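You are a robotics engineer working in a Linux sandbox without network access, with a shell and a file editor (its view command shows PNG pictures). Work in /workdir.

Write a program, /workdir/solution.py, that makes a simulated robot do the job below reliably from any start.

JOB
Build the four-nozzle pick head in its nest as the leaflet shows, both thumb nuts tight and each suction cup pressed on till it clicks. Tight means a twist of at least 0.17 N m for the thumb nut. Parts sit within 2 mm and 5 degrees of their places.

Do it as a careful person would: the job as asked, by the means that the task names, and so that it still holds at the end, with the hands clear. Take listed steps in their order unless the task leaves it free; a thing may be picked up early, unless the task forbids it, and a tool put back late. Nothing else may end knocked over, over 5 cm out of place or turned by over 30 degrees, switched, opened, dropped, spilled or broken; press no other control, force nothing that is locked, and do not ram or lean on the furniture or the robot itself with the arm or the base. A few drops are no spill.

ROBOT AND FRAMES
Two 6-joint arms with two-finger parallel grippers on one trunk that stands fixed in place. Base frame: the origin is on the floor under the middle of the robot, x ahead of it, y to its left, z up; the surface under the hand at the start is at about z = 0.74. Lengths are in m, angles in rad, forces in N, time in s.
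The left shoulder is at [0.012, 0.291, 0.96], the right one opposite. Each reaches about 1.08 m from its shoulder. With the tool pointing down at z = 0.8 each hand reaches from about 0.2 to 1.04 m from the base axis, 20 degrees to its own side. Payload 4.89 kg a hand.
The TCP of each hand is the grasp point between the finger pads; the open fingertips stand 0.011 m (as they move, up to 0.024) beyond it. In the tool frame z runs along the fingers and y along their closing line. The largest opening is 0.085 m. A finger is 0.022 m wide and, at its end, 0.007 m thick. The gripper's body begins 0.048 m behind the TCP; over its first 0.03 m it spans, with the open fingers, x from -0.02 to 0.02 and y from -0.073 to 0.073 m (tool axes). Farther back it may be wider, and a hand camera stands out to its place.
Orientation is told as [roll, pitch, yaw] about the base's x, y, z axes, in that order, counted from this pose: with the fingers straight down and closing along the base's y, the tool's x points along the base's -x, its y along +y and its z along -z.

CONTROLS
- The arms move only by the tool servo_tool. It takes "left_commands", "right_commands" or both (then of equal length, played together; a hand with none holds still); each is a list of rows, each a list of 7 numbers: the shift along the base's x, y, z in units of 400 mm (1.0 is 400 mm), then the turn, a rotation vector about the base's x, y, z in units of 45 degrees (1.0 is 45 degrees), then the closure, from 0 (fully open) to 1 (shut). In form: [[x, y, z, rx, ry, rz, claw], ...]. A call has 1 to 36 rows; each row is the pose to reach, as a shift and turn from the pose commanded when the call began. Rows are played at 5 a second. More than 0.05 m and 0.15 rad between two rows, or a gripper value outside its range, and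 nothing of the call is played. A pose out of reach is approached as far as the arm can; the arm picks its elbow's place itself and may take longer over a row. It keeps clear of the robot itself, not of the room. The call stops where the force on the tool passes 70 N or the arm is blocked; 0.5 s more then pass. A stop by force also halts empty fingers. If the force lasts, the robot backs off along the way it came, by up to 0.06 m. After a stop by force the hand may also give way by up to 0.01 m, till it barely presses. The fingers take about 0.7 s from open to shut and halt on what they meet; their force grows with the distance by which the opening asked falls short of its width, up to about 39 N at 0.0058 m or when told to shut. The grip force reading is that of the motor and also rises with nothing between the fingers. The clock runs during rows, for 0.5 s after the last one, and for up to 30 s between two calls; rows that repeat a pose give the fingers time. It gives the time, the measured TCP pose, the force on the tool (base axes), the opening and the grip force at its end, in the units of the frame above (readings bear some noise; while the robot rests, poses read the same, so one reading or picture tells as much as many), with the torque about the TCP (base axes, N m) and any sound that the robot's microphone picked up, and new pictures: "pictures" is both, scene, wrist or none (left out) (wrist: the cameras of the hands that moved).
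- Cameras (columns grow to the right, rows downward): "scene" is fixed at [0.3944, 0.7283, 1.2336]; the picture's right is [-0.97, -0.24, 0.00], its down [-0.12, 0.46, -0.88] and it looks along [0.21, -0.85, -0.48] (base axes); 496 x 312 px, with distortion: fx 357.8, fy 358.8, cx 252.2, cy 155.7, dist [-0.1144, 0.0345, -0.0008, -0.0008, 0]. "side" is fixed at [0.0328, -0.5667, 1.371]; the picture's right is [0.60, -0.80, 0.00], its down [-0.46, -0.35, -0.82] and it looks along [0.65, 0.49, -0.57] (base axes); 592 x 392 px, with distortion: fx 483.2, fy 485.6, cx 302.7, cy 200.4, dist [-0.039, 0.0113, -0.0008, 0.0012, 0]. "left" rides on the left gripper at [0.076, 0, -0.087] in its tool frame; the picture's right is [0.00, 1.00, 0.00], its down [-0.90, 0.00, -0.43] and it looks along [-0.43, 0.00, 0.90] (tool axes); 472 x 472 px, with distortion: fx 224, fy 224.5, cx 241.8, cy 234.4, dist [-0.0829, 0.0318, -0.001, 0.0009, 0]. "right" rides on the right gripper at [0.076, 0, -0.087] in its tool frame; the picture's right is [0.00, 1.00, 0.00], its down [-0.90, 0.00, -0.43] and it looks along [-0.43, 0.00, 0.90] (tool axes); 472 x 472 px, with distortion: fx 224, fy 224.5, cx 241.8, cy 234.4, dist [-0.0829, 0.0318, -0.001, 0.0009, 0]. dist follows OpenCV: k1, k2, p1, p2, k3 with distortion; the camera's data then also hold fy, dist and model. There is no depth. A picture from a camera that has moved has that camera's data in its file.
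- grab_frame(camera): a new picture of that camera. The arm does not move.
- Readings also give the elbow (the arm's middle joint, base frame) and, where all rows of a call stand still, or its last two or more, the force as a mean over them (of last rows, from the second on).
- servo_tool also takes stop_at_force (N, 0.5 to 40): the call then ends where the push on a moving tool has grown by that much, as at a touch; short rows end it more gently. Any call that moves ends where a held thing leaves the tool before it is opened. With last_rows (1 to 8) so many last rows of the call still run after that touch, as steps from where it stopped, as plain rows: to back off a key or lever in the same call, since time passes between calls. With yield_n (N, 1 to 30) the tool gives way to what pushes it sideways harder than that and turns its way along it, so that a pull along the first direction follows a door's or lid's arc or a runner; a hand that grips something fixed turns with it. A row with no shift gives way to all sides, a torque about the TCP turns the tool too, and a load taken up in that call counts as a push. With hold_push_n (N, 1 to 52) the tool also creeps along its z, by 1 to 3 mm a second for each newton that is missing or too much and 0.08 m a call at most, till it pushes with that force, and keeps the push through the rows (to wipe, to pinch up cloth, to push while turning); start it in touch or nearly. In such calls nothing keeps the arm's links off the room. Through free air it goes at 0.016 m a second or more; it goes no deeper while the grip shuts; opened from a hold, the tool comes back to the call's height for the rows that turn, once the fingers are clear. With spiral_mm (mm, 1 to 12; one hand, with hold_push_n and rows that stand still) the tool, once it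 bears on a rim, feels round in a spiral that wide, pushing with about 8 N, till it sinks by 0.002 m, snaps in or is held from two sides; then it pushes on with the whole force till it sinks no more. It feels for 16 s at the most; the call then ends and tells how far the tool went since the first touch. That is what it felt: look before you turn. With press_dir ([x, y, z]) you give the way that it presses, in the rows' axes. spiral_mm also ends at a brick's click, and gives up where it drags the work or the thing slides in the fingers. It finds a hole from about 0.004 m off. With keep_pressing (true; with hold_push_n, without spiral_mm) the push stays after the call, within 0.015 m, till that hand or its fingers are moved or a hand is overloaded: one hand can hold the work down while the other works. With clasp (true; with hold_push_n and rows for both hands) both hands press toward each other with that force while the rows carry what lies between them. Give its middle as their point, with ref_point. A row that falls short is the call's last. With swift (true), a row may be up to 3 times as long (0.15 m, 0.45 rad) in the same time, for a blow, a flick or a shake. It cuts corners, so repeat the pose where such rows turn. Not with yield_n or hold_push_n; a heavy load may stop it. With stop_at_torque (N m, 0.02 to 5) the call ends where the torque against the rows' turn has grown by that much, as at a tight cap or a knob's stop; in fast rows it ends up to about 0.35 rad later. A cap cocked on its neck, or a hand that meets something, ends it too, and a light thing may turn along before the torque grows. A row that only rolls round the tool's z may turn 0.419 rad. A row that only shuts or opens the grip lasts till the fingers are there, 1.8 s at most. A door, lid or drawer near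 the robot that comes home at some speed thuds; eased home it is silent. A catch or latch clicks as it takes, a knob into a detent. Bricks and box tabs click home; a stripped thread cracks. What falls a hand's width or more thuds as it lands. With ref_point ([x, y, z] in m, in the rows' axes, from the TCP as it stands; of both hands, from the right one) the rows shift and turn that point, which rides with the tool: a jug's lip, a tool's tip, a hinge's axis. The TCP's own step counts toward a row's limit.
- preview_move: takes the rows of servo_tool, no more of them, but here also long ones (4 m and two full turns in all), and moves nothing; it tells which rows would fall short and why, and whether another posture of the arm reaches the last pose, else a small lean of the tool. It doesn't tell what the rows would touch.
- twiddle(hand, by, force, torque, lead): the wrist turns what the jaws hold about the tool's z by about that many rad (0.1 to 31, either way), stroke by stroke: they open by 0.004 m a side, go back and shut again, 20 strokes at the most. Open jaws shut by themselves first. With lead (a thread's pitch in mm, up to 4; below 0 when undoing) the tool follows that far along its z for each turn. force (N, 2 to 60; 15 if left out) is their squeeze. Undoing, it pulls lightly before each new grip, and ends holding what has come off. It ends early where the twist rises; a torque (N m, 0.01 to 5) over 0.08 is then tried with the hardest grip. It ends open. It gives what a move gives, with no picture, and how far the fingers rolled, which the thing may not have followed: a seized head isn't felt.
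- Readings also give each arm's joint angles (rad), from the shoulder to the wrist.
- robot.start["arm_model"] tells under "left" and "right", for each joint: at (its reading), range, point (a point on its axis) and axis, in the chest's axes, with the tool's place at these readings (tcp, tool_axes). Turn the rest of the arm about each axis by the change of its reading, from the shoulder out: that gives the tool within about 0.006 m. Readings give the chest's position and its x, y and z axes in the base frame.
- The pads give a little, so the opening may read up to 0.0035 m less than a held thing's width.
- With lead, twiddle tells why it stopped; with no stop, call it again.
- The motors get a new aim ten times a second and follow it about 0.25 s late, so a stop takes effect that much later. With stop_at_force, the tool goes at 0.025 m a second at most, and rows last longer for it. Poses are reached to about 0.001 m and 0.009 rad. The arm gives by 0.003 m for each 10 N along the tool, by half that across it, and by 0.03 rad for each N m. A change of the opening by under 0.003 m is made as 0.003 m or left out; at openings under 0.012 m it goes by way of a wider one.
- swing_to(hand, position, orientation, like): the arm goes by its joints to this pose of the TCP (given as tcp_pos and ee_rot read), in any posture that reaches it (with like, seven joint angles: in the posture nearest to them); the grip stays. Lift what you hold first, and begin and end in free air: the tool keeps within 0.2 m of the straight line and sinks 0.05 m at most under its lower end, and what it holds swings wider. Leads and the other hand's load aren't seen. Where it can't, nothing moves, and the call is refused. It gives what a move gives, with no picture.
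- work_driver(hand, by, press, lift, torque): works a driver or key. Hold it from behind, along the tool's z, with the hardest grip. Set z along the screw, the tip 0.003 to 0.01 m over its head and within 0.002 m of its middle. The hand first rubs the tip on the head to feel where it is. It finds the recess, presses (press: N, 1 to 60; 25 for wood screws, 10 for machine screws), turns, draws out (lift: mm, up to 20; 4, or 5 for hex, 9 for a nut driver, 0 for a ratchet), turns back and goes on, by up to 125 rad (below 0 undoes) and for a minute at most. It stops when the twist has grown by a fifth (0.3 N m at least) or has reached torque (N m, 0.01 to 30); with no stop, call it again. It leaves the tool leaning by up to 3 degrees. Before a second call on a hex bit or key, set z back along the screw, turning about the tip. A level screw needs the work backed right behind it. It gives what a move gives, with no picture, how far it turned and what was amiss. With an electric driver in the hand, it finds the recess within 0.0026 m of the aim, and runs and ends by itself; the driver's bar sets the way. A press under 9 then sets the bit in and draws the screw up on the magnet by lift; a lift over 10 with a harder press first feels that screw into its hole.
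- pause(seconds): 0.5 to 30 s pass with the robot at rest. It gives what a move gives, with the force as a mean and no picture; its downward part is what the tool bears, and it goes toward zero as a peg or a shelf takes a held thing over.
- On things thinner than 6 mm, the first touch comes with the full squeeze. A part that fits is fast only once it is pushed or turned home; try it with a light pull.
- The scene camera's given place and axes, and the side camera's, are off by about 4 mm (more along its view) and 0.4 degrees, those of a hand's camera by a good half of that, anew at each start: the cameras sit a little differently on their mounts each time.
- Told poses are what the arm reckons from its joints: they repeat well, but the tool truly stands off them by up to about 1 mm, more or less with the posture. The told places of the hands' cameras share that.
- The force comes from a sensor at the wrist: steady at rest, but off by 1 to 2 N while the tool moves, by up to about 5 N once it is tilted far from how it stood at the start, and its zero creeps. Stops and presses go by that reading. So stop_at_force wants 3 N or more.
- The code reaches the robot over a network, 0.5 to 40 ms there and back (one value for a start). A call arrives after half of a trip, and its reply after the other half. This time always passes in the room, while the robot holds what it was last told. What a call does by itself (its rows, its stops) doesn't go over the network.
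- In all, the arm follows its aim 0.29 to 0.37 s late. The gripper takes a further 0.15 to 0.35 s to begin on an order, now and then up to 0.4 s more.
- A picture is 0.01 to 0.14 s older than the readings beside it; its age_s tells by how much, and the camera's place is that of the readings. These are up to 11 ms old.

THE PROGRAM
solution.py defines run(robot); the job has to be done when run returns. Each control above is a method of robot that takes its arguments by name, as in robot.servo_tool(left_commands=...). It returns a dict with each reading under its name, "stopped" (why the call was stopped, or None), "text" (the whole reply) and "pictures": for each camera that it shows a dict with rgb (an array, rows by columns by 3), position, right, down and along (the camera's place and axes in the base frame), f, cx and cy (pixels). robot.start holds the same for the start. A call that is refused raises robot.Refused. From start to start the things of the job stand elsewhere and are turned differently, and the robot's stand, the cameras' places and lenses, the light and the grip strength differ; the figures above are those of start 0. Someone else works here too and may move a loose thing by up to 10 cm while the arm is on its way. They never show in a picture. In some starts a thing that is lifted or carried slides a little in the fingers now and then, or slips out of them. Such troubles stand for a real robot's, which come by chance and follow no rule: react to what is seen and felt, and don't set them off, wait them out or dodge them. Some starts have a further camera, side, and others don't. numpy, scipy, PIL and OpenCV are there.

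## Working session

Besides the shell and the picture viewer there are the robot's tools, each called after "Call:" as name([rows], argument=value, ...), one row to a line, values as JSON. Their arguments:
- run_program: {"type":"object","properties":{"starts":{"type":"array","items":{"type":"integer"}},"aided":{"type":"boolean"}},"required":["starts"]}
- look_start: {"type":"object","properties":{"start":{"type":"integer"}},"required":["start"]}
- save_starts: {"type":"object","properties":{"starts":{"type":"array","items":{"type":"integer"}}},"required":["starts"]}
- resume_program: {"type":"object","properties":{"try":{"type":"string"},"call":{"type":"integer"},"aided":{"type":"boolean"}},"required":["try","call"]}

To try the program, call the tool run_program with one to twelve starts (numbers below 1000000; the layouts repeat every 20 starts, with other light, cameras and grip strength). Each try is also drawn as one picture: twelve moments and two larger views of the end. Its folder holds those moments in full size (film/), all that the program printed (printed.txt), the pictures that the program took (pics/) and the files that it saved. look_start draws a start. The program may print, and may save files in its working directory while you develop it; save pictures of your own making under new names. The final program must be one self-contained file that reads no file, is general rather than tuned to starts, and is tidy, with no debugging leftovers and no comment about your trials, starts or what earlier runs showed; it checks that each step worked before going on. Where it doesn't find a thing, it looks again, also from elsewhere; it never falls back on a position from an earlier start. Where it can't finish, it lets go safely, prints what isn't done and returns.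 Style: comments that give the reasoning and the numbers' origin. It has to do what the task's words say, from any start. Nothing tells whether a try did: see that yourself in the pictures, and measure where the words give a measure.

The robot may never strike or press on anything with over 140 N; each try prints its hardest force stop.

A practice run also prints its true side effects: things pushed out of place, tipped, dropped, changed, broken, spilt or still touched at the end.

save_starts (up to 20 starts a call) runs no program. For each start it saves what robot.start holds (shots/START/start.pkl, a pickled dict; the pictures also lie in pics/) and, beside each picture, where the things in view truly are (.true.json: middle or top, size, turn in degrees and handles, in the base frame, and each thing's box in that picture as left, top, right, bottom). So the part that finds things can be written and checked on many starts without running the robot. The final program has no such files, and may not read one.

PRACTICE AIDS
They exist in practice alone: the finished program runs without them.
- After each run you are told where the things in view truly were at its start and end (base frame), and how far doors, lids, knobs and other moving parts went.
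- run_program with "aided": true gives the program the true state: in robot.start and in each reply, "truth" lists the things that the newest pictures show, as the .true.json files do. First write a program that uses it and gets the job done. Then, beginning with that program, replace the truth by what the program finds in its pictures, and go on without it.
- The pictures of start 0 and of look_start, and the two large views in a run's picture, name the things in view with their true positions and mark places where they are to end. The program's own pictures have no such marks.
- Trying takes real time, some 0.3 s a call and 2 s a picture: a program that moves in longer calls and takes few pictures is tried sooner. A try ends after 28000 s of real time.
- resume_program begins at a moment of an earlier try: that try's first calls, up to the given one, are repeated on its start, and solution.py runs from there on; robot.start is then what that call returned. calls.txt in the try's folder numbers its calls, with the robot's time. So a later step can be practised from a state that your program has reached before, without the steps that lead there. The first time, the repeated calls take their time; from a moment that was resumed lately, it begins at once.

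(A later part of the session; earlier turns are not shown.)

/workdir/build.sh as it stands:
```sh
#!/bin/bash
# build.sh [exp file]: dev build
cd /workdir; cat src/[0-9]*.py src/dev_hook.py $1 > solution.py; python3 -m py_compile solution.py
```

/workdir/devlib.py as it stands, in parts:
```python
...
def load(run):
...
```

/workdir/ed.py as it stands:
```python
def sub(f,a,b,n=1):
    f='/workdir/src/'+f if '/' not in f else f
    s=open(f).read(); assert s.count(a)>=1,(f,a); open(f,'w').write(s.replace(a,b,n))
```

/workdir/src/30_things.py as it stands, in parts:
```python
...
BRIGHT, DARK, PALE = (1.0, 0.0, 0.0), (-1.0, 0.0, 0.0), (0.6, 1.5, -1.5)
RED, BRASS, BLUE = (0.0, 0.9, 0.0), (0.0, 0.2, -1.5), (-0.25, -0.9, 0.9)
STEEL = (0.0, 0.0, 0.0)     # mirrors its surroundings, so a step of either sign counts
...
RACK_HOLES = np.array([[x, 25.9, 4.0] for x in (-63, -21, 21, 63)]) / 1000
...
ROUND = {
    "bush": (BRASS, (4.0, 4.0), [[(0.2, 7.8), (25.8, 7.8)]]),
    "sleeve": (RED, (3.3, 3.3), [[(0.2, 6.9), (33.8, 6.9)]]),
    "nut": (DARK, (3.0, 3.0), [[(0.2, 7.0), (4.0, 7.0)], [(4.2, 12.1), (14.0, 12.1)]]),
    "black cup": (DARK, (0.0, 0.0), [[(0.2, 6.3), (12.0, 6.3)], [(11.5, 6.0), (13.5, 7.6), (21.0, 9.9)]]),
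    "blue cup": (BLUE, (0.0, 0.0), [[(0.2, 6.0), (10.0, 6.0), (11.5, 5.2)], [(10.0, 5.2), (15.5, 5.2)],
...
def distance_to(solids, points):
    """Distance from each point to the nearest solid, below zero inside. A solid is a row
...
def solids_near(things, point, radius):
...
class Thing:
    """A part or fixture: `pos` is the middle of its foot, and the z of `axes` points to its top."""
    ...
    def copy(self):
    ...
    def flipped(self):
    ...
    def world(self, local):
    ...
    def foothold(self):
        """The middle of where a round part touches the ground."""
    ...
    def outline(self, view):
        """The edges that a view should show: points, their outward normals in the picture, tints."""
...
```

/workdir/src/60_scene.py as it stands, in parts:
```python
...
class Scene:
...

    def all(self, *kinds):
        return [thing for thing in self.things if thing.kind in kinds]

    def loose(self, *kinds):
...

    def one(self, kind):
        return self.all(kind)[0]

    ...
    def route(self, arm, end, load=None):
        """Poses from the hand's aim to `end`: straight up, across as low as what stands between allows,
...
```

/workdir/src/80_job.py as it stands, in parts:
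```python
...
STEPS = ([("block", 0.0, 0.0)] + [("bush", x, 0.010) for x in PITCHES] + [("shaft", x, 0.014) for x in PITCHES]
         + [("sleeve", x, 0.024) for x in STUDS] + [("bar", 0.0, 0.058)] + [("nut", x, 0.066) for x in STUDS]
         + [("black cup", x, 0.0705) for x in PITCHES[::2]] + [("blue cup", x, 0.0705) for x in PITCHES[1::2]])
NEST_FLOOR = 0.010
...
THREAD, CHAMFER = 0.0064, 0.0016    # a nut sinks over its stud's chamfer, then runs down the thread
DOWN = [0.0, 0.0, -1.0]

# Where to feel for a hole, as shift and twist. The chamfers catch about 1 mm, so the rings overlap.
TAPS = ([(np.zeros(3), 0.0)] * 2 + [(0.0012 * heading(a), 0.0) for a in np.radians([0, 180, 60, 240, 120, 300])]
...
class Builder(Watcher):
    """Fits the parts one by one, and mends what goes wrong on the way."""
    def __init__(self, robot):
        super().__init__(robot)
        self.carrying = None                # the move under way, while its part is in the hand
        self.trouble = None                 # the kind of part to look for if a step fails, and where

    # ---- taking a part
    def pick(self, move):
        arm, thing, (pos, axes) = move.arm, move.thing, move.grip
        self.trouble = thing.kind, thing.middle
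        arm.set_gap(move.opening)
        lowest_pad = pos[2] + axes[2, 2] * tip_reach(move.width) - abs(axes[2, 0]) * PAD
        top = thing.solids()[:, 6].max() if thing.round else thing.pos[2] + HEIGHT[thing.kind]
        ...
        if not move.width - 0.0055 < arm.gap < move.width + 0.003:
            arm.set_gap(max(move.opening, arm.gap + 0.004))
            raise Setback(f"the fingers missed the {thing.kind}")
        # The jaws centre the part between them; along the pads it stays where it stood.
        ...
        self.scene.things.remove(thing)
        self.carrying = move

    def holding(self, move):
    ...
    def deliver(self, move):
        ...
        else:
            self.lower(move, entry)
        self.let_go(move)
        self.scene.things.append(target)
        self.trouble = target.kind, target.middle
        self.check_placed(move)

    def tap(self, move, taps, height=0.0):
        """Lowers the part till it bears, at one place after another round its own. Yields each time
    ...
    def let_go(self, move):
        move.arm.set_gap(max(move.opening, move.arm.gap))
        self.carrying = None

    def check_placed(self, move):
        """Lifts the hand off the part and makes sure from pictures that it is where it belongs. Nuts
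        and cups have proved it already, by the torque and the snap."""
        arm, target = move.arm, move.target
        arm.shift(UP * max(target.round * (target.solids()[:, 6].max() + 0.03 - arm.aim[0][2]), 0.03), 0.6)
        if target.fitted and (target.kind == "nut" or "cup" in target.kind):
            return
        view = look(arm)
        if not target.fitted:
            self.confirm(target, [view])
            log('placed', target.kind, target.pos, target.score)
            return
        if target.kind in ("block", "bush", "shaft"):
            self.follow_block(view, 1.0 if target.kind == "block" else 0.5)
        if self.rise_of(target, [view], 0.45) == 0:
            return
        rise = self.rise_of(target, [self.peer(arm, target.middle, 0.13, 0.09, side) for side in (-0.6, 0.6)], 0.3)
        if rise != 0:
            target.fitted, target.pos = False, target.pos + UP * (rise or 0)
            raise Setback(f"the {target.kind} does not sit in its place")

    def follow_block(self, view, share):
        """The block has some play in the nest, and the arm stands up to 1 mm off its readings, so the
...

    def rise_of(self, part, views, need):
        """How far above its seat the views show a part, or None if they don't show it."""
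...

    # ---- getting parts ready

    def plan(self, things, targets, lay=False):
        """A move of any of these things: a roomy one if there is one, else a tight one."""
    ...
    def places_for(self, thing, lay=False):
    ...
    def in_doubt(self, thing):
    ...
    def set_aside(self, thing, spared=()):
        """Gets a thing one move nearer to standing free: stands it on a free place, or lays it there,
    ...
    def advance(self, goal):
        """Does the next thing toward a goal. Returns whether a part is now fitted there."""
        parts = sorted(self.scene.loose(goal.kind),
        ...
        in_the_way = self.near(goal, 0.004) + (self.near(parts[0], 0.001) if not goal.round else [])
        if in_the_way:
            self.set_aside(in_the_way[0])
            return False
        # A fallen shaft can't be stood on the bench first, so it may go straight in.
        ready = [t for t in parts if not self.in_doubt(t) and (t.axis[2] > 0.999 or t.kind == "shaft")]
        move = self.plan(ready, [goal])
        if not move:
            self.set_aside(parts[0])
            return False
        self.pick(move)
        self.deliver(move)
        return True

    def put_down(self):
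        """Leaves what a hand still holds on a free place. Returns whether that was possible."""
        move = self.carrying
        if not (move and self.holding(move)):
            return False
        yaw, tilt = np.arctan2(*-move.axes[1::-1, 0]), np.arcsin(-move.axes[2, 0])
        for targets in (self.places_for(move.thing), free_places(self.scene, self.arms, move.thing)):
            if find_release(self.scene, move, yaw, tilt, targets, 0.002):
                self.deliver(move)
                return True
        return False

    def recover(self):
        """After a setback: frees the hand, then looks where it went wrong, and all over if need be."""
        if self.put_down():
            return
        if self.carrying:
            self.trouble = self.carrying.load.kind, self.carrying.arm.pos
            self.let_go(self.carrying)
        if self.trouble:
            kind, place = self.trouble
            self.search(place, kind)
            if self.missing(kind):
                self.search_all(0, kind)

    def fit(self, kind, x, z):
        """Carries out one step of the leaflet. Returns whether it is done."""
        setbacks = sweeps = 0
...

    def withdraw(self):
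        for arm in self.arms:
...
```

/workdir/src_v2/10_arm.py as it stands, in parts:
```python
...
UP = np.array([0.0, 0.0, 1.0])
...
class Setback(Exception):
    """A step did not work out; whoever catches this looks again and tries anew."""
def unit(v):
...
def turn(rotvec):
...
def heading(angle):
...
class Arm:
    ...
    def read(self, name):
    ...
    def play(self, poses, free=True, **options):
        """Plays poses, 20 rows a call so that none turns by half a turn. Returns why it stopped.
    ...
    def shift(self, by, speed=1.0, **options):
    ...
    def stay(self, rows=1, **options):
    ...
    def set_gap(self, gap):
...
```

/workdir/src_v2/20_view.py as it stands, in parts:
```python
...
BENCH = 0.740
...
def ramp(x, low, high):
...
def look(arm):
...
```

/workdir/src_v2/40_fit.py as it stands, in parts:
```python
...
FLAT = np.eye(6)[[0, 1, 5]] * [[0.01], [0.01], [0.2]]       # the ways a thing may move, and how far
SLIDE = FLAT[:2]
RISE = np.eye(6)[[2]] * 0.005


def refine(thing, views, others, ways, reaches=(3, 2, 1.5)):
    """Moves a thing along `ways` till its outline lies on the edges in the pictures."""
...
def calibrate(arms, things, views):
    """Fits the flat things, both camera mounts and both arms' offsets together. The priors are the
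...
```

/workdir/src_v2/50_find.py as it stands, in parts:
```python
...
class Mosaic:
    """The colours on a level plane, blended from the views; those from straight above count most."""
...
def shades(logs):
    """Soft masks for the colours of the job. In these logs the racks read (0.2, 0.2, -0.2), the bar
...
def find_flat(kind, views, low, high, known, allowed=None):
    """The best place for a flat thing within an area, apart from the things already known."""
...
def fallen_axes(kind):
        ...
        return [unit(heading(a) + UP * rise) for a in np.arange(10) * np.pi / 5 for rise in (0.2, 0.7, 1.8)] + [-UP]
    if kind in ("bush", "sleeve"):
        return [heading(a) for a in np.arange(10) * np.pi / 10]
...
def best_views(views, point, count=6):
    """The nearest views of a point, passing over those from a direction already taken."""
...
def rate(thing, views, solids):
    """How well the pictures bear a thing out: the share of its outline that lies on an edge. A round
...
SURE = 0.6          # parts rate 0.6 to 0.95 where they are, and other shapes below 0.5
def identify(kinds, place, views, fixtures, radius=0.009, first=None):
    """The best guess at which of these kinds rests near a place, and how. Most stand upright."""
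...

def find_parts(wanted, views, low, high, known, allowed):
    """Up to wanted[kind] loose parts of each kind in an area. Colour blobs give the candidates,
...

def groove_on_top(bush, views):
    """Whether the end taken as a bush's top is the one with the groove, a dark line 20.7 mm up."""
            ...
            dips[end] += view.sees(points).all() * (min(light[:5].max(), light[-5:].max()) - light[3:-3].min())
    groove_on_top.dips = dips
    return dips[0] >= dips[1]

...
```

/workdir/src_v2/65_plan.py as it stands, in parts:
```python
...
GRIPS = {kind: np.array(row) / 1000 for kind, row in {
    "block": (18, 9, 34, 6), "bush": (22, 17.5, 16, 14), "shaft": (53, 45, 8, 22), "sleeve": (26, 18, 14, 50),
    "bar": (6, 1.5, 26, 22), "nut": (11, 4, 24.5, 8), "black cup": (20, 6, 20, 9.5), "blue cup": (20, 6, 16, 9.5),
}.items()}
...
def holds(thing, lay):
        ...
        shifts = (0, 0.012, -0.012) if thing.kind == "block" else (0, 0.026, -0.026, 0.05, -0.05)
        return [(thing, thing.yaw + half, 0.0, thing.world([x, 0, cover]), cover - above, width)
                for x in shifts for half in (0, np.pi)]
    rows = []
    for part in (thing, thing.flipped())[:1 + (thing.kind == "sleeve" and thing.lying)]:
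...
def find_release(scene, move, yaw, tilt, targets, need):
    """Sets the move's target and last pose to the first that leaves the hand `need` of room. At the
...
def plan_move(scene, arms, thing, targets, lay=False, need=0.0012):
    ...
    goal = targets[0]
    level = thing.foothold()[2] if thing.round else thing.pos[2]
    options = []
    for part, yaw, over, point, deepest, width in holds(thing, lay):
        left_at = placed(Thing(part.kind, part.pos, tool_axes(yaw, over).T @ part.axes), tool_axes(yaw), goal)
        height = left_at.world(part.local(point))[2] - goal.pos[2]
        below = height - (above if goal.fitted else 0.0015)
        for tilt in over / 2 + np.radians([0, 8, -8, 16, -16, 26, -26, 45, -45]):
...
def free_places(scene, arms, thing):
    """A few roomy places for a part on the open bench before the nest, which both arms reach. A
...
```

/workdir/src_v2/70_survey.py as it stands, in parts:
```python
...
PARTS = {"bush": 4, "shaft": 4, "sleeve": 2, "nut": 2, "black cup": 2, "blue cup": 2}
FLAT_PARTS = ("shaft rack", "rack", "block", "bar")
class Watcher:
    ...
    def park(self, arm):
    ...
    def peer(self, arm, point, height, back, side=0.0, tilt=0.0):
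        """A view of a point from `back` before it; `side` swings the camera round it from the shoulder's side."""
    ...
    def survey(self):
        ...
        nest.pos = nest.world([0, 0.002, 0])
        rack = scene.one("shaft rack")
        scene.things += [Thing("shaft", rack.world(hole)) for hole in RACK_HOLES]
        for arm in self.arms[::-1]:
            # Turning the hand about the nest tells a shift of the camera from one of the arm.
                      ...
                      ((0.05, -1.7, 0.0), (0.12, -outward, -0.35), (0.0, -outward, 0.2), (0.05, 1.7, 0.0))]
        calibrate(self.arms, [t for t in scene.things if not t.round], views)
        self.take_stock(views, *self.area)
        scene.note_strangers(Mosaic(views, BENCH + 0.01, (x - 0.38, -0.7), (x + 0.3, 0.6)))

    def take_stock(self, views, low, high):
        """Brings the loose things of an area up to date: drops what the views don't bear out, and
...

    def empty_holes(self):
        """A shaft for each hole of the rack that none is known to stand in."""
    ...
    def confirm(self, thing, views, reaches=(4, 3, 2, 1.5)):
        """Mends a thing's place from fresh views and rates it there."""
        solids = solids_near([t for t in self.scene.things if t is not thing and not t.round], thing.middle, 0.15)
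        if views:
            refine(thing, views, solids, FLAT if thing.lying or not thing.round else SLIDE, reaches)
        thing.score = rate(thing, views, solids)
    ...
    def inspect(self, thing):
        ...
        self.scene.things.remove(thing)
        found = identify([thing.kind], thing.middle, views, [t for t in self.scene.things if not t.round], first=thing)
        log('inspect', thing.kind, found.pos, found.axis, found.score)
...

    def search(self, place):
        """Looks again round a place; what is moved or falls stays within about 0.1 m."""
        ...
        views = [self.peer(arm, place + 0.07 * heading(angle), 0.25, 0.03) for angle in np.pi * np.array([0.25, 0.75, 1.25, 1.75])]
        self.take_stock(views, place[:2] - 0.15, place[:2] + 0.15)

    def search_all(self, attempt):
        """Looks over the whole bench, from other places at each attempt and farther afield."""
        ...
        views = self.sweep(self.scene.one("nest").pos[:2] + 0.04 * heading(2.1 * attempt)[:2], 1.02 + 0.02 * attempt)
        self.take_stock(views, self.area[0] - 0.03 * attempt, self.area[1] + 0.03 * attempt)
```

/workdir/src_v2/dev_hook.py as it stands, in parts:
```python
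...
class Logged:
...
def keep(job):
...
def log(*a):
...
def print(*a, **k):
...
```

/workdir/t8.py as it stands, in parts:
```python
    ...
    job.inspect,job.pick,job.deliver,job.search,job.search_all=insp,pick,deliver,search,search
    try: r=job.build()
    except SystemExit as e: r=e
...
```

```bash
cd /workdir && python3 - <<'EOF'
from ed import sub
f='80_job.py'
sub(f,'''        self.carrying = None                # the move under way, while its part is in the hand
        self.trouble = None                 # the kind of part to look for if a step fails, and where
''','''        self.under_way = None               # the move that is begun and not yet checked
''')
sub(f,'''        self.trouble = thing.kind, thing.middle
        arm.set_gap(move.opening)
''','''        self.under_way = move
        arm.set_gap(move.opening)
''')
sub(f,'''            arm.set_gap(max(move.opening, arm.gap + 0.004))
''','''            self.let_go(move)
''')
sub(f,'''        self.carrying = move
''','')
sub(f,'''        self.scene.things.append(target)
        self.trouble = target.kind, target.middle
        self.check_placed(move)
''','''        self.check_placed(move)
        self.under_way = None
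''')
sub(f,'''        move.arm.set_gap(max(move.opening, move.arm.gap))
        self.carrying = None
''','''        if move.arm.closure == 1:
            move.arm.set_gap(max(move.opening, move.arm.gap + 0.005))
''')
s=open('src/'+f).read()
a=s.index("    def check_placed"); b=s.index("    def follow_block")
s=s[:a]+'''    def check_placed(self, move):
        """Lifts the hand off the part and makes sure from a picture that it is where it belongs. Nuts
        and cups have proved that already, by the torque and the snap."""
        arm, target = move.arm, move.target
        arm.shift(UP * max(target.round * (target.solids()[:, 6].max() + 0.03 - arm.aim[0][2]), 0.03), 0.6)
        self.scene.things.append(target)
        if not target.fitted:
            there = self.confirm(target, [look(arm)]) > 0.45
            log('placed', target.kind, target.pos, target.score)
        elif target.kind in FASTENED:
            there = True
        else:
            view = look(arm)
            if target.kind in ("block", "bush", "shaft"):
                self.follow_block(view, 1.0 if target.kind == "block" else 0.5)
            there = self.rise_of(target, [view]) == 0
        if not there:
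            self.scene.things.remove(target)
            raise Setback(f"the {target.kind} is not plain to see in its place")

'''+s[b:]
a=s.index("    def rise_of"); b=s.index("    # ---- getting parts ready")
s=s[:a]+'''    def rise_of(self, part, views):
        """How far above its seat the views show a part, or None if they don't show it."""
        solids = solids_near([t for t in self.scene.things if t is not part], part.middle, 0.12)
        rises = np.arange(0.004 * (part.kind in FASTENED), GRIPS[part.kind][3] + 0.002, 0.002)
        scores = np.array([rate(Thing(part.kind, part.pos + UP * rise, part.axes), views, solids) for rise in rises])
        log('seated', part.kind, np.round(scores, 2)[:10])
        # A slim part looks much the same a little higher, so the seat has the benefit of the doubt.
        best = np.argmax(scores - 0.15 * (rises > 0))
        return rises[best] if scores[best] > 0.4 else None

'''+s[b:]
sub_=lambda a,b: s.replace(a,b,1) if a in s else 1/0
s=sub_('''            self.trouble = thing.kind, thing.middle
            raise Setback(f"there is no''','''            self.search(thing.middle, thing.kind)
            raise Setback(f"there is no''')
s=sub_('''        """Does the next thing toward a goal. Returns whether a part is now fitted there."""''','''        """Does the next thing toward having a part fitted at a goal."""''')
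a=s.index("        if in_the_way:"); b=s.index("    def withdraw")
s=s[:a]+'''        if in_the_way:
            return self.set_aside(in_the_way[0])
        # A fallen shaft can't be stood on the bench first, so it may go straight in.
        move = self.plan([t for t in parts if not self.in_doubt(t) and (t.axis[2] > 0.999 or t.kind == "shaft")], [goal])
        if not move:
            return self.set_aside(parts[0])
        self.pick(move)
        return self.deliver(move)

    # ---- mending

    def put_down(self, move):
        """Leaves what the hand still holds on a free place. Returns whether that was possible."""
        yaw, tilt = np.arctan2(*-move.axes[1::-1, 0]), np.arcsin(-move.axes[2, 0])
        for targets in (self.places_for(move.thing), free_places(self.scene, self.arms, move.thing)):
            if find_release(self.scene, move, yaw, tilt, targets, 0.002):
                self.deliver(move)
                return True
        return False

    def find_at_seat(self, arm, part):
        """Looks from two sides whether a part is in its place after all, or stands on top of it."""
        rise = self.rise_of(part, [self.peer(arm, part.middle, 0.13, 0.09, side) for side in (-0.6, 0.6)])
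        if rise is not None:
            part.fitted, part.pos, part.score = rise == 0, part.pos + UP * rise, 1.0
            self.scene.things.append(part)
        return rise is not None

    def recover(self, move):
        """After a setback: frees the hand, then looks where it went wrong, and all over if need be."""
        if self.holding(move) and self.put_down(move):
            return
        self.let_go(move)
        arm, kind, place = move.arm, move.load.kind, move.arm.pos
        over_seat = move.target.fitted and np.linalg.norm((place - move.release[0])[:2]) < 0.03
        if not (over_seat and self.missing(kind) and self.find_at_seat(arm, move.target)):
            self.search(place, kind)
        self.under_way = None
        if self.missing(kind):
            self.search_all(0, kind)

    def fit(self, kind, x, z):
        """Carries out one step of the leaflet. Returns whether it is done."""
        nest, setbacks, sweeps = self.scene.one("nest"), 0, 0
        for _ in range(50):
            foot = nest.world(UP * NEST_FLOOR) if kind == "block" else self.scene.one("block").pos
            goal = Thing(kind, foot + nest.axes @ [x, 0, z], nest.axes)
            goal.fitted = True
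            if any(t.fitted and np.linalg.norm(t.pos - goal.pos) < 0.005 for t in self.scene.all(kind)):
                return True
            if setbacks > 8 or sweeps > 3:
                break
            try:
                if self.under_way:
                    self.recover(self.under_way)
                elif self.scene.loose(kind):
                    self.advance(goal)
                else:
                    sweeps += 1
                    self.search_all(sweeps, kind)
            except Setback as setback:
                print(f"{setback}; trying again")
                setbacks += 1
        return False

'''+s[b:]
s=sub_('DOWN = [0.0, 0.0, -1.0]\n','DOWN = [0.0, 0.0, -1.0]\nFASTENED = ("nut", "black cup", "blue cup")\n')
open('src/'+f,'w').write(s)

f='70_survey.py'
s=open('src/'+f).read()
a=s.index("    def take_stock"); b=s.index("    def empty_holes")
s=s[:a]+'''    def missing(self, kind):
        return PARTS.get(kind, 1) - len(self.scene.all(kind))

    def take_stock(self, views, low, high, sought=None):
        """Brings the loose things of an area up to date: drops what the views don't bear out, and
        looks there for all that is missing, with more pains for the kind that is sought."""
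        scene = self.scene
        for thing in scene.loose(*PARTS, *FLAT_PARTS):
            inside = np.all((low < thing.middle[:2]) & (thing.middle[:2] < high))
            if inside and self.confirm(thing, best_views(views, thing.middle)) < 0.45:
                scene.things.remove(thing)
        for kind in FLAT_PARTS:
            if self.missing(kind):
                guess = find_flat(kind, views, low - 0.06, high + 0.06, scene.things, self.open_bench)
                thing = settle(guess, views, scene.fixtures())
                if thing.score > 0.45:
                    scene.things.append(thing)
        for shaft in self.empty_holes():
            if self.missing("shaft") and self.confirm(shaft, best_views(views, shaft.middle)) > 0.45:
                scene.things.append(shaft)
        wanted = {kind: self.missing(kind) for kind in PARTS}
        if any(wanted.values()):
            scene.things += find_parts(wanted, views, low, high, scene, self.open_bench, sought)

'''+s[b:]
s=sub_('''        if views:
            refine(''','''        # A shaft's place follows better from its rack than from its own glinting outline.
        if views and not thing.racked:
            refine(''')
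a=s.index("        found = identify([thing.kind]"); b=s.index("    def search(")
s=s[:a]+'''        found = identify([thing.kind], thing.middle, views, self.scene.fixtures(), first=thing)
        log('inspect', thing.kind, found.pos, found.axis, found.score)
        # Only the job's own parts are to be expected on its fixtures, where they also stand out less.
        on_fixture = distance_to(solids_near(self.scene.fixtures(), found.middle, 0.05), found.middle * [1, 1, 0]) < 0.01
        if found.score < (0.42 if on_fixture else 0.55):
            self.scene.refuted.append(thing.middle)
            return
        if found.kind == "bush" and not groove_on_top(found, views):
            found = found.flipped()
        found.views = views
        self.scene.things.append(found)

'''+s[b:]
s=sub_("def search(self, place):","def search(self, place, sought):")
s=sub_("place[:2] + 0.15)","place[:2] + 0.15, sought)")
s=sub_("def search_all(self, attempt):","def search_all(self, attempt, sought):")
s=sub_("self.area[1] + 0.03 * attempt)","self.area[1] + 0.03 * attempt, sought)")
s=sub_('''        rack = scene.one("shaft rack")
        scene.things += [Thing("shaft", rack.world(hole)) for hole in RACK_HOLES]
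''','''        # Till the stock is taken, the hands keep clear of where the shafts may stand.
        scene.things += self.empty_holes()
''')
s=sub_('''        calibrate(self.arms, [t for t in scene.things if not t.round], views)
''','''        scene.things = scene.fixtures()
        calibrate(self.arms, scene.things, views)
''')
s=sub_("solids_near([t for t in self.scene.things if t is not thing and not t.round], thing.middle, 0.15)","solids_near([t for t in self.scene.fixtures() if t is not thing], thing.middle, 0.15)")
open('src/'+f,'w').write(s)

sub('60_scene.py','''
    def all(self''','''        self.refuted = []                   # places where a close look showed no part after all

    def all(self''')
sub('60_scene.py','''    def one(self''','''    def fixtures(self):
        """The things that a small part can rest on."""
        return [thing for thing in self.things if not thing.round]

    def one(self''')

f='50_find.py'
s=open('src/'+f).read()
a=s.index("def find_parts"); b=s.index("def groove_on_top")
s=s[:a]+'''def blobs_of(tint, mosaic, free, fixtures):
    """The places where a colour makes a small blob, the plainest first."""
    image = shades(mosaic.logs)[tint]
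    for thing in fixtures:
        # On a fixture of its own colour a part only shows as a darker spot.
        on = distance_to(thing.solids(), mosaic.points * [1, 1, 0])
        if (thing.kind, tint) in (("nest", DARK), ("bar", BLUE)) and (on < -0.003).any():
            light = mosaic.logs[..., 0]
            image = np.where(on < 0.002, image * ramp(np.median(light[on < -0.003]) - light, 0.05, 0.4), image)
        elif thing.kind == "block" and tint not in (RED, BRASS, BLUE):
            image = image * (on > 0.001)
    # What a 30 mm square of the colour explains is no small part.
    image = ndimage.gaussian_filter(image * free, 2.2)
    blobs = image - np.maximum(ndimage.grey_opening(image, 15), 0.5 * ndimage.gaussian_filter(image, 7))
    peaks = (blobs == ndimage.maximum_filter(blobs, 7)) & (blobs > 0.06)
    return mosaic.points[peaks][np.argsort(-blobs[peaks])[:24]]


def busy_places(mosaic, free):
    """Places 18 mm apart on all that isn't plain, from the middle of the area outward."""
    detail = np.linalg.norm(mosaic.logs - ndimage.gaussian_filter(mosaic.logs, (3, 3, 0)), axis=-1) * free
    places = mosaic.points[4::9, 4::9][ndimage.uniform_filter(detail, 9)[4::9, 4::9] > 0.04]
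    return places[np.argsort(np.linalg.norm(places - mosaic.points.mean((0, 1)), axis=1))[:200]]


def find_parts(wanted, views, low, high, scene, allowed, sought=None):
    """Up to wanted[kind] loose parts of each kind in an area. Colour blobs give the candidates, and
    their outlines in the pictures decide. The kind that is sought is also tried wherever else
    something shows, as a part can hide on its own colour."""
    mosaic = Mosaic(views, BENCH + 0.016, low, high, sharp=6)
    known, fixtures = [t for t in scene.things if t.round], scene.fixtures()
    free = allowed(mosaic.points) & mosaic.seen
    free &= distance_to(solids_near(known, mosaic.points[0, 0], 2.0), mosaic.points * [1, 1, 0]) > 0.001
    trials = [([kind for kind in wanted if wanted[kind] and ROUND[kind][0] == tint], blobs_of(tint, mosaic, free, fixtures))
              for tint in (RED, BRASS, BLUE, DARK, STEEL)]
    if wanted.get(sought):
        trials.append(([sought], busy_places(mosaic, free)))
    found = []
    for kinds, places in trials:
        for place in places:
            sure = [t for t in found if t.score > SURE]
            short = any(sum(t.kind == kind for t in sure) < wanted[kind] for kind in kinds)
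            if short and all(np.linalg.norm((t.middle - place)[:2]) > 0.012 for t in sure):
                thing = identify(kinds, place, views, fixtures)
                ruled_out = [t.middle for t in known + sure] + scene.refuted * bool(thing.score < SURE + 0.1)
                if thing.score > 0.3 and all(np.linalg.norm(thing.middle - other) > 0.012 for other in ruled_out):
                    found.append(thing)
    parts = []
    for thing in sorted(found, key=lambda t: -t.score):
        apart = all(np.linalg.norm(thing.middle - t.middle) > 0.012 for t in parts)
        if apart and sum(t.kind == thing.kind for t in parts) < wanted[thing.kind]:
            parts.append(thing)
    return parts


def settle(guess, views, fixtures):
    """Fits a flat thing level on the bench or, as it may have fallen on something, raised and askew."""
    views, solids = best_views(views, guess.middle, 8), solids_near(fixtures, guess.middle, 0.15)
    best = guess.copy()
    for rise in (0.0, 0.005, 0.012, 0.02) if views else ():
        thing = Thing(guess.kind, guess.pos + UP * rise, guess.axes)
        refine(thing, views, solids, FREE if rise else FLAT, (8, 6, 4, 3, 2, 1.5))
        thing.score = rate(thing, views, solids) - 0.08 * (rise > 0)
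        best = max(best, thing, key=lambda t: t.score)
    return best


'''+s[b:]
s=sub_('''    if kind in ("bush", "sleeve"):''','''    if kind == "shaft":
        return [unit(heading(a) - UP * 0.06) for a in np.arange(40) * np.pi / 20]
    if kind in ("bush", "sleeve"):''')
s=sub_("    groove_on_top.dips = dips\n","")
open('src/'+f,'w').write(s)
sub('40_fit.py','''RISE = np.eye(6)[[2]] * 0.005
''','''RISE = np.eye(6)[[2]] * 0.005
FREE = np.eye(6) * [0.01, 0.01, 0.01, 0.2, 0.2, 0.2]
''')

f='65_plan.py'
s=open('src/'+f).read()
s=sub_('''        return [(thing, thing.yaw + half, 0.0, thing.world([x, 0, cover]), cover - above, width)
                for x in shifts for half in (0, np.pi)]
''','''        # If it lies askew, the tool leans with its length and the jaws square it up across.
        slope = -np.arcsin(thing.axes[2, 0])
        axes = turn(UP * thing.yaw) @ turn([0.0, slope, 0.0])
        part = Thing(thing.kind, thing.world(UP * cover) - axes[:, 2] * cover, axes)
        return [(part, thing.yaw + half, sign * slope, part.world([x, 0, cover]), cover - above, width)
                for x in shifts for half, sign in ((0, 1), (np.pi, -1))]
''')
s=sub_('''    level = thing.foothold()[2] if thing.round else thing.pos[2]
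    options = []
''','''    options = []
''')
s=sub_('''        below = height -''','''        level = thing.foothold()[2] if thing.round else point[2] - cover
        below = height -''')
open('src/'+f,'w').write(s)
EOF
cat > main_dev.py <<'EOF'
def sabotage(job, chances, seed):
    rng = np.random.default_rng(seed); route = job.scene.route; count = {}
    def go(arm, pose, load=None):
        if load is not None and rng.random() < chances.get(load.kind, 0) and count.get(load.kind, 0) < chances.get('max', 2):
            count[load.kind] = count.get(load.kind, 0) + 1
            job.park(job.arms[arm is job.arms[0]])
            poses = route(arm, pose, load); k = rng.integers(2, len(poses) + 1)
            arm.play(poses[:k]); arm.set_gap(arm.gap + 0.014); arm.stay(3)
            log('SABOTAGE', load.kind, k, len(poses), arm.pos)
            arm.set_gap(0.0)
            if arm.gap > 0.004: log('still held', arm.gap)
            raise Setback('sabotage')
        return Builder.go(job, arm, pose, load)
    job.go = go
def work(job, first=0):
    for k, step in list(enumerate(STEPS))[first:]:
        log('==== STEP', k, step[0], keep(job))
        if not job.fit(*step):
            return STEPS[k:]
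    return []
def run(robot):
    job = Builder(Logged(robot)); start = int(re.findall(r'start(\d+)', os.getcwd())[0])
    if 1000 <= start < 2000: sabotage(job, {'block': .7, 'bar': .7, 'shaft': .4, 'nut': .4, 'blue cup': .4, 'black cup': .3, 'bush': .15, 'sleeve': .3, 'max': 2}, start)
    job.survey()
    log('survey', *['%s %.2f' % (t.kind[:3], t.score) for t in job.scene.things])
    left = work(job)
    job.withdraw()
    print('left', len(left), 'cpu %.0f' % time.process_time(), 'clock', job.link.reply['clock'])
EOF
sed -i 's/\[:200\]/[:260]/' src/dev_hook.py
sed -i "s/try: r=job.build()/try: r=[k for k,st in enumerate(S.STEPS) if not job.fit(*st)]/" t8.py
./build.sh main_dev.py && (python3 t8.py 0 1 2 3 4 5 > v/t8a.txt 2>&1 & python3 t8.py 6 8 11 14 15 16 > v/t8b.txt 2>&1; wait; cat v/t8a.txt v/t8b.txt)
```

```text
0 21 6+1s [] *bus:r(0>0 lay w26) *bus:l(-46>46) blo:r bus:r bus:l bus:l *bus:r(37>-53) bus:l sha:l sha:l sha:l sha:l sle:r sle:r bar:r nut:r nut:r bla:r bla:r blu:r blu:r!
1 21 17+4s [] *bla:l blo:l bus:l bus:l *bus:l(-1>1 lay w16) *bus:l(-45>45) bus:l *bus:r(-45>45) bus:r sha:l sha:l sha:l sha:l sle:l sle:r bar:l nut:l nut:r bla:l bla:r blu:r *blu:r(1>-1 lay w16) *blu:r(-45>45) blu:r
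2 21 6+1s [] blo:l bus:l bus:l bus:l bus:l sha:l sha:l sha:l sha:l sle:r sle:r bar:r nut:r nut:r bla:r *bla:l(40>-40) bla:l blu:l blu:l
3 21 6+2s [] blo:l bus:l bus:l bus:l *bus:r(-9>-7 lay w16) *bus:r(-45>45) bus:r sha:l sha:l sha:l sha:l sle:r *sle:l(-2>2 lay w14) *sle:r(45>-45) sle:r *bla:r bar:r nut:l nut:r bla:r bla:r blu:r blu:r
4 21 14+3s [] *bus:l blo:l bus:l bus:l bus:l *bus:l(-47>47) bus:r sha:l sha:l sha:l sha:l sle:r sle:r bar:l nut:r nut:r bla:r bla:r blu:r! *blu:r(1>-1 lay w16) *blu:r(-45>45) blu:r
5 21 8+1s [] *bus:r blo:r bus:r bus:r bus:r bus:l sha:l sha:l sha:l sha:l sle:r *sle:l(45>-45) sle:r bar:r nut:r nut:r bla:r bla:l blu:r blu:r
6 21 16+1s [] *nut:r blo:r bus:l bus:r bus:l *bus:r(37>-53) bus:l sha:l sha:l sha:l sha:l sle:r sle:r bar:l nut:r nut:r bla:r! bla:r blu:r blu:r
8 21 18+1s [] *nut:l blo:r bus:l bus:l bus:l *bus:l(36>-52) bus:l sha:l sha:l sha:l sha:l sle:l sle:r *bla:l bar:l nut:l nut:r bla:l bla:r blu:r blu:r
11 21 5+1s [] blo:l bus:l bus:l bus:r bus:l sha:l sha:l sha:l sha:l sle:l sle:l bar:l nut:l nut:r bla:r bla:r blu:l blu:r
14 21 7+2s [] *bla:l *bus:r(-45>45) blo:r bus:l bus:l bus:r bus:l sha:l sha:l sha:l sha:l sle:l sle:r bar:l nut:r nut:r bla:l bla:r blu:l blu:r
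15 21 7+3s [] blo:l bus:l bus:l bus:l *bus:r(0>0 lay w16) *bus:r(45>-45) bus:r sha:l sha:l sha:l sha:l sle:l sle:r bar:r nut:r *nut:l(23>-23) nut:r bla:r bla:r blu:r *blu:r(36>-52) blu:l
16 21 7+2s [] blo:r bus:r bus:l bus:l bus:l sha:l sha:l sha:l sha:l sle:r sle:r *nut:r(24>-24) bar:r nut:r nut:r bla:r bla:r blu:r blu:r
```

```bash
cd /workdir && python3 - <<'EOF'
from ed import sub
sub('80_job.py','''            if setbacks > 8 or sweeps > 3:
                break
''','''            if setbacks > 8 or (sweeps == 3 and not self.under_way and not self.scene.loose(kind)):
                break
''')
EOF
./build.sh main_dev.py; for r in runs/006_start* runs/013_start*; do echo $r $(stat -c '%w | %y' $r/log.pkl | cut -c12-19,50-58) $(stat -c '%y' $r/film.png | cut -c12-19); done
```

```text
runs/006_start0 00:43:5200:45:11. 00:00:00
runs/006_start1 00:43:1200:44:36. 00:00:00
runs/006_start11 00:42:2900:43:48. 00:00:00
runs/006_start14 00:42:3100:43:52. 00:00:00
runs/006_start15 00:43:1100:44:33. 00:00:00
runs/006_start16 00:42:3200:43:56. 00:00:00
runs/006_start2 00:43:0800:44:29. 00:00:00
runs/006_start3 00:43:1100:44:32. 00:00:00
runs/006_start4 00:42:3100:43:52. 00:00:00
runs/006_start5 00:43:5000:45:10. 00:00:00
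runs/006_start6 00:43:5300:45:09. 00:00:00
runs/006_start8 00:43:5300:45:12. 00:00:00
runs/013_start0 02:28:3602:54:23. 00:00:00
runs/013_start1 02:28:3602:57:11. 00:00:00
runs/013_start15 02:28:3602:35:21. 00:00:00
runs/013_start9 02:28:3602:54:28. 00:00:00
```

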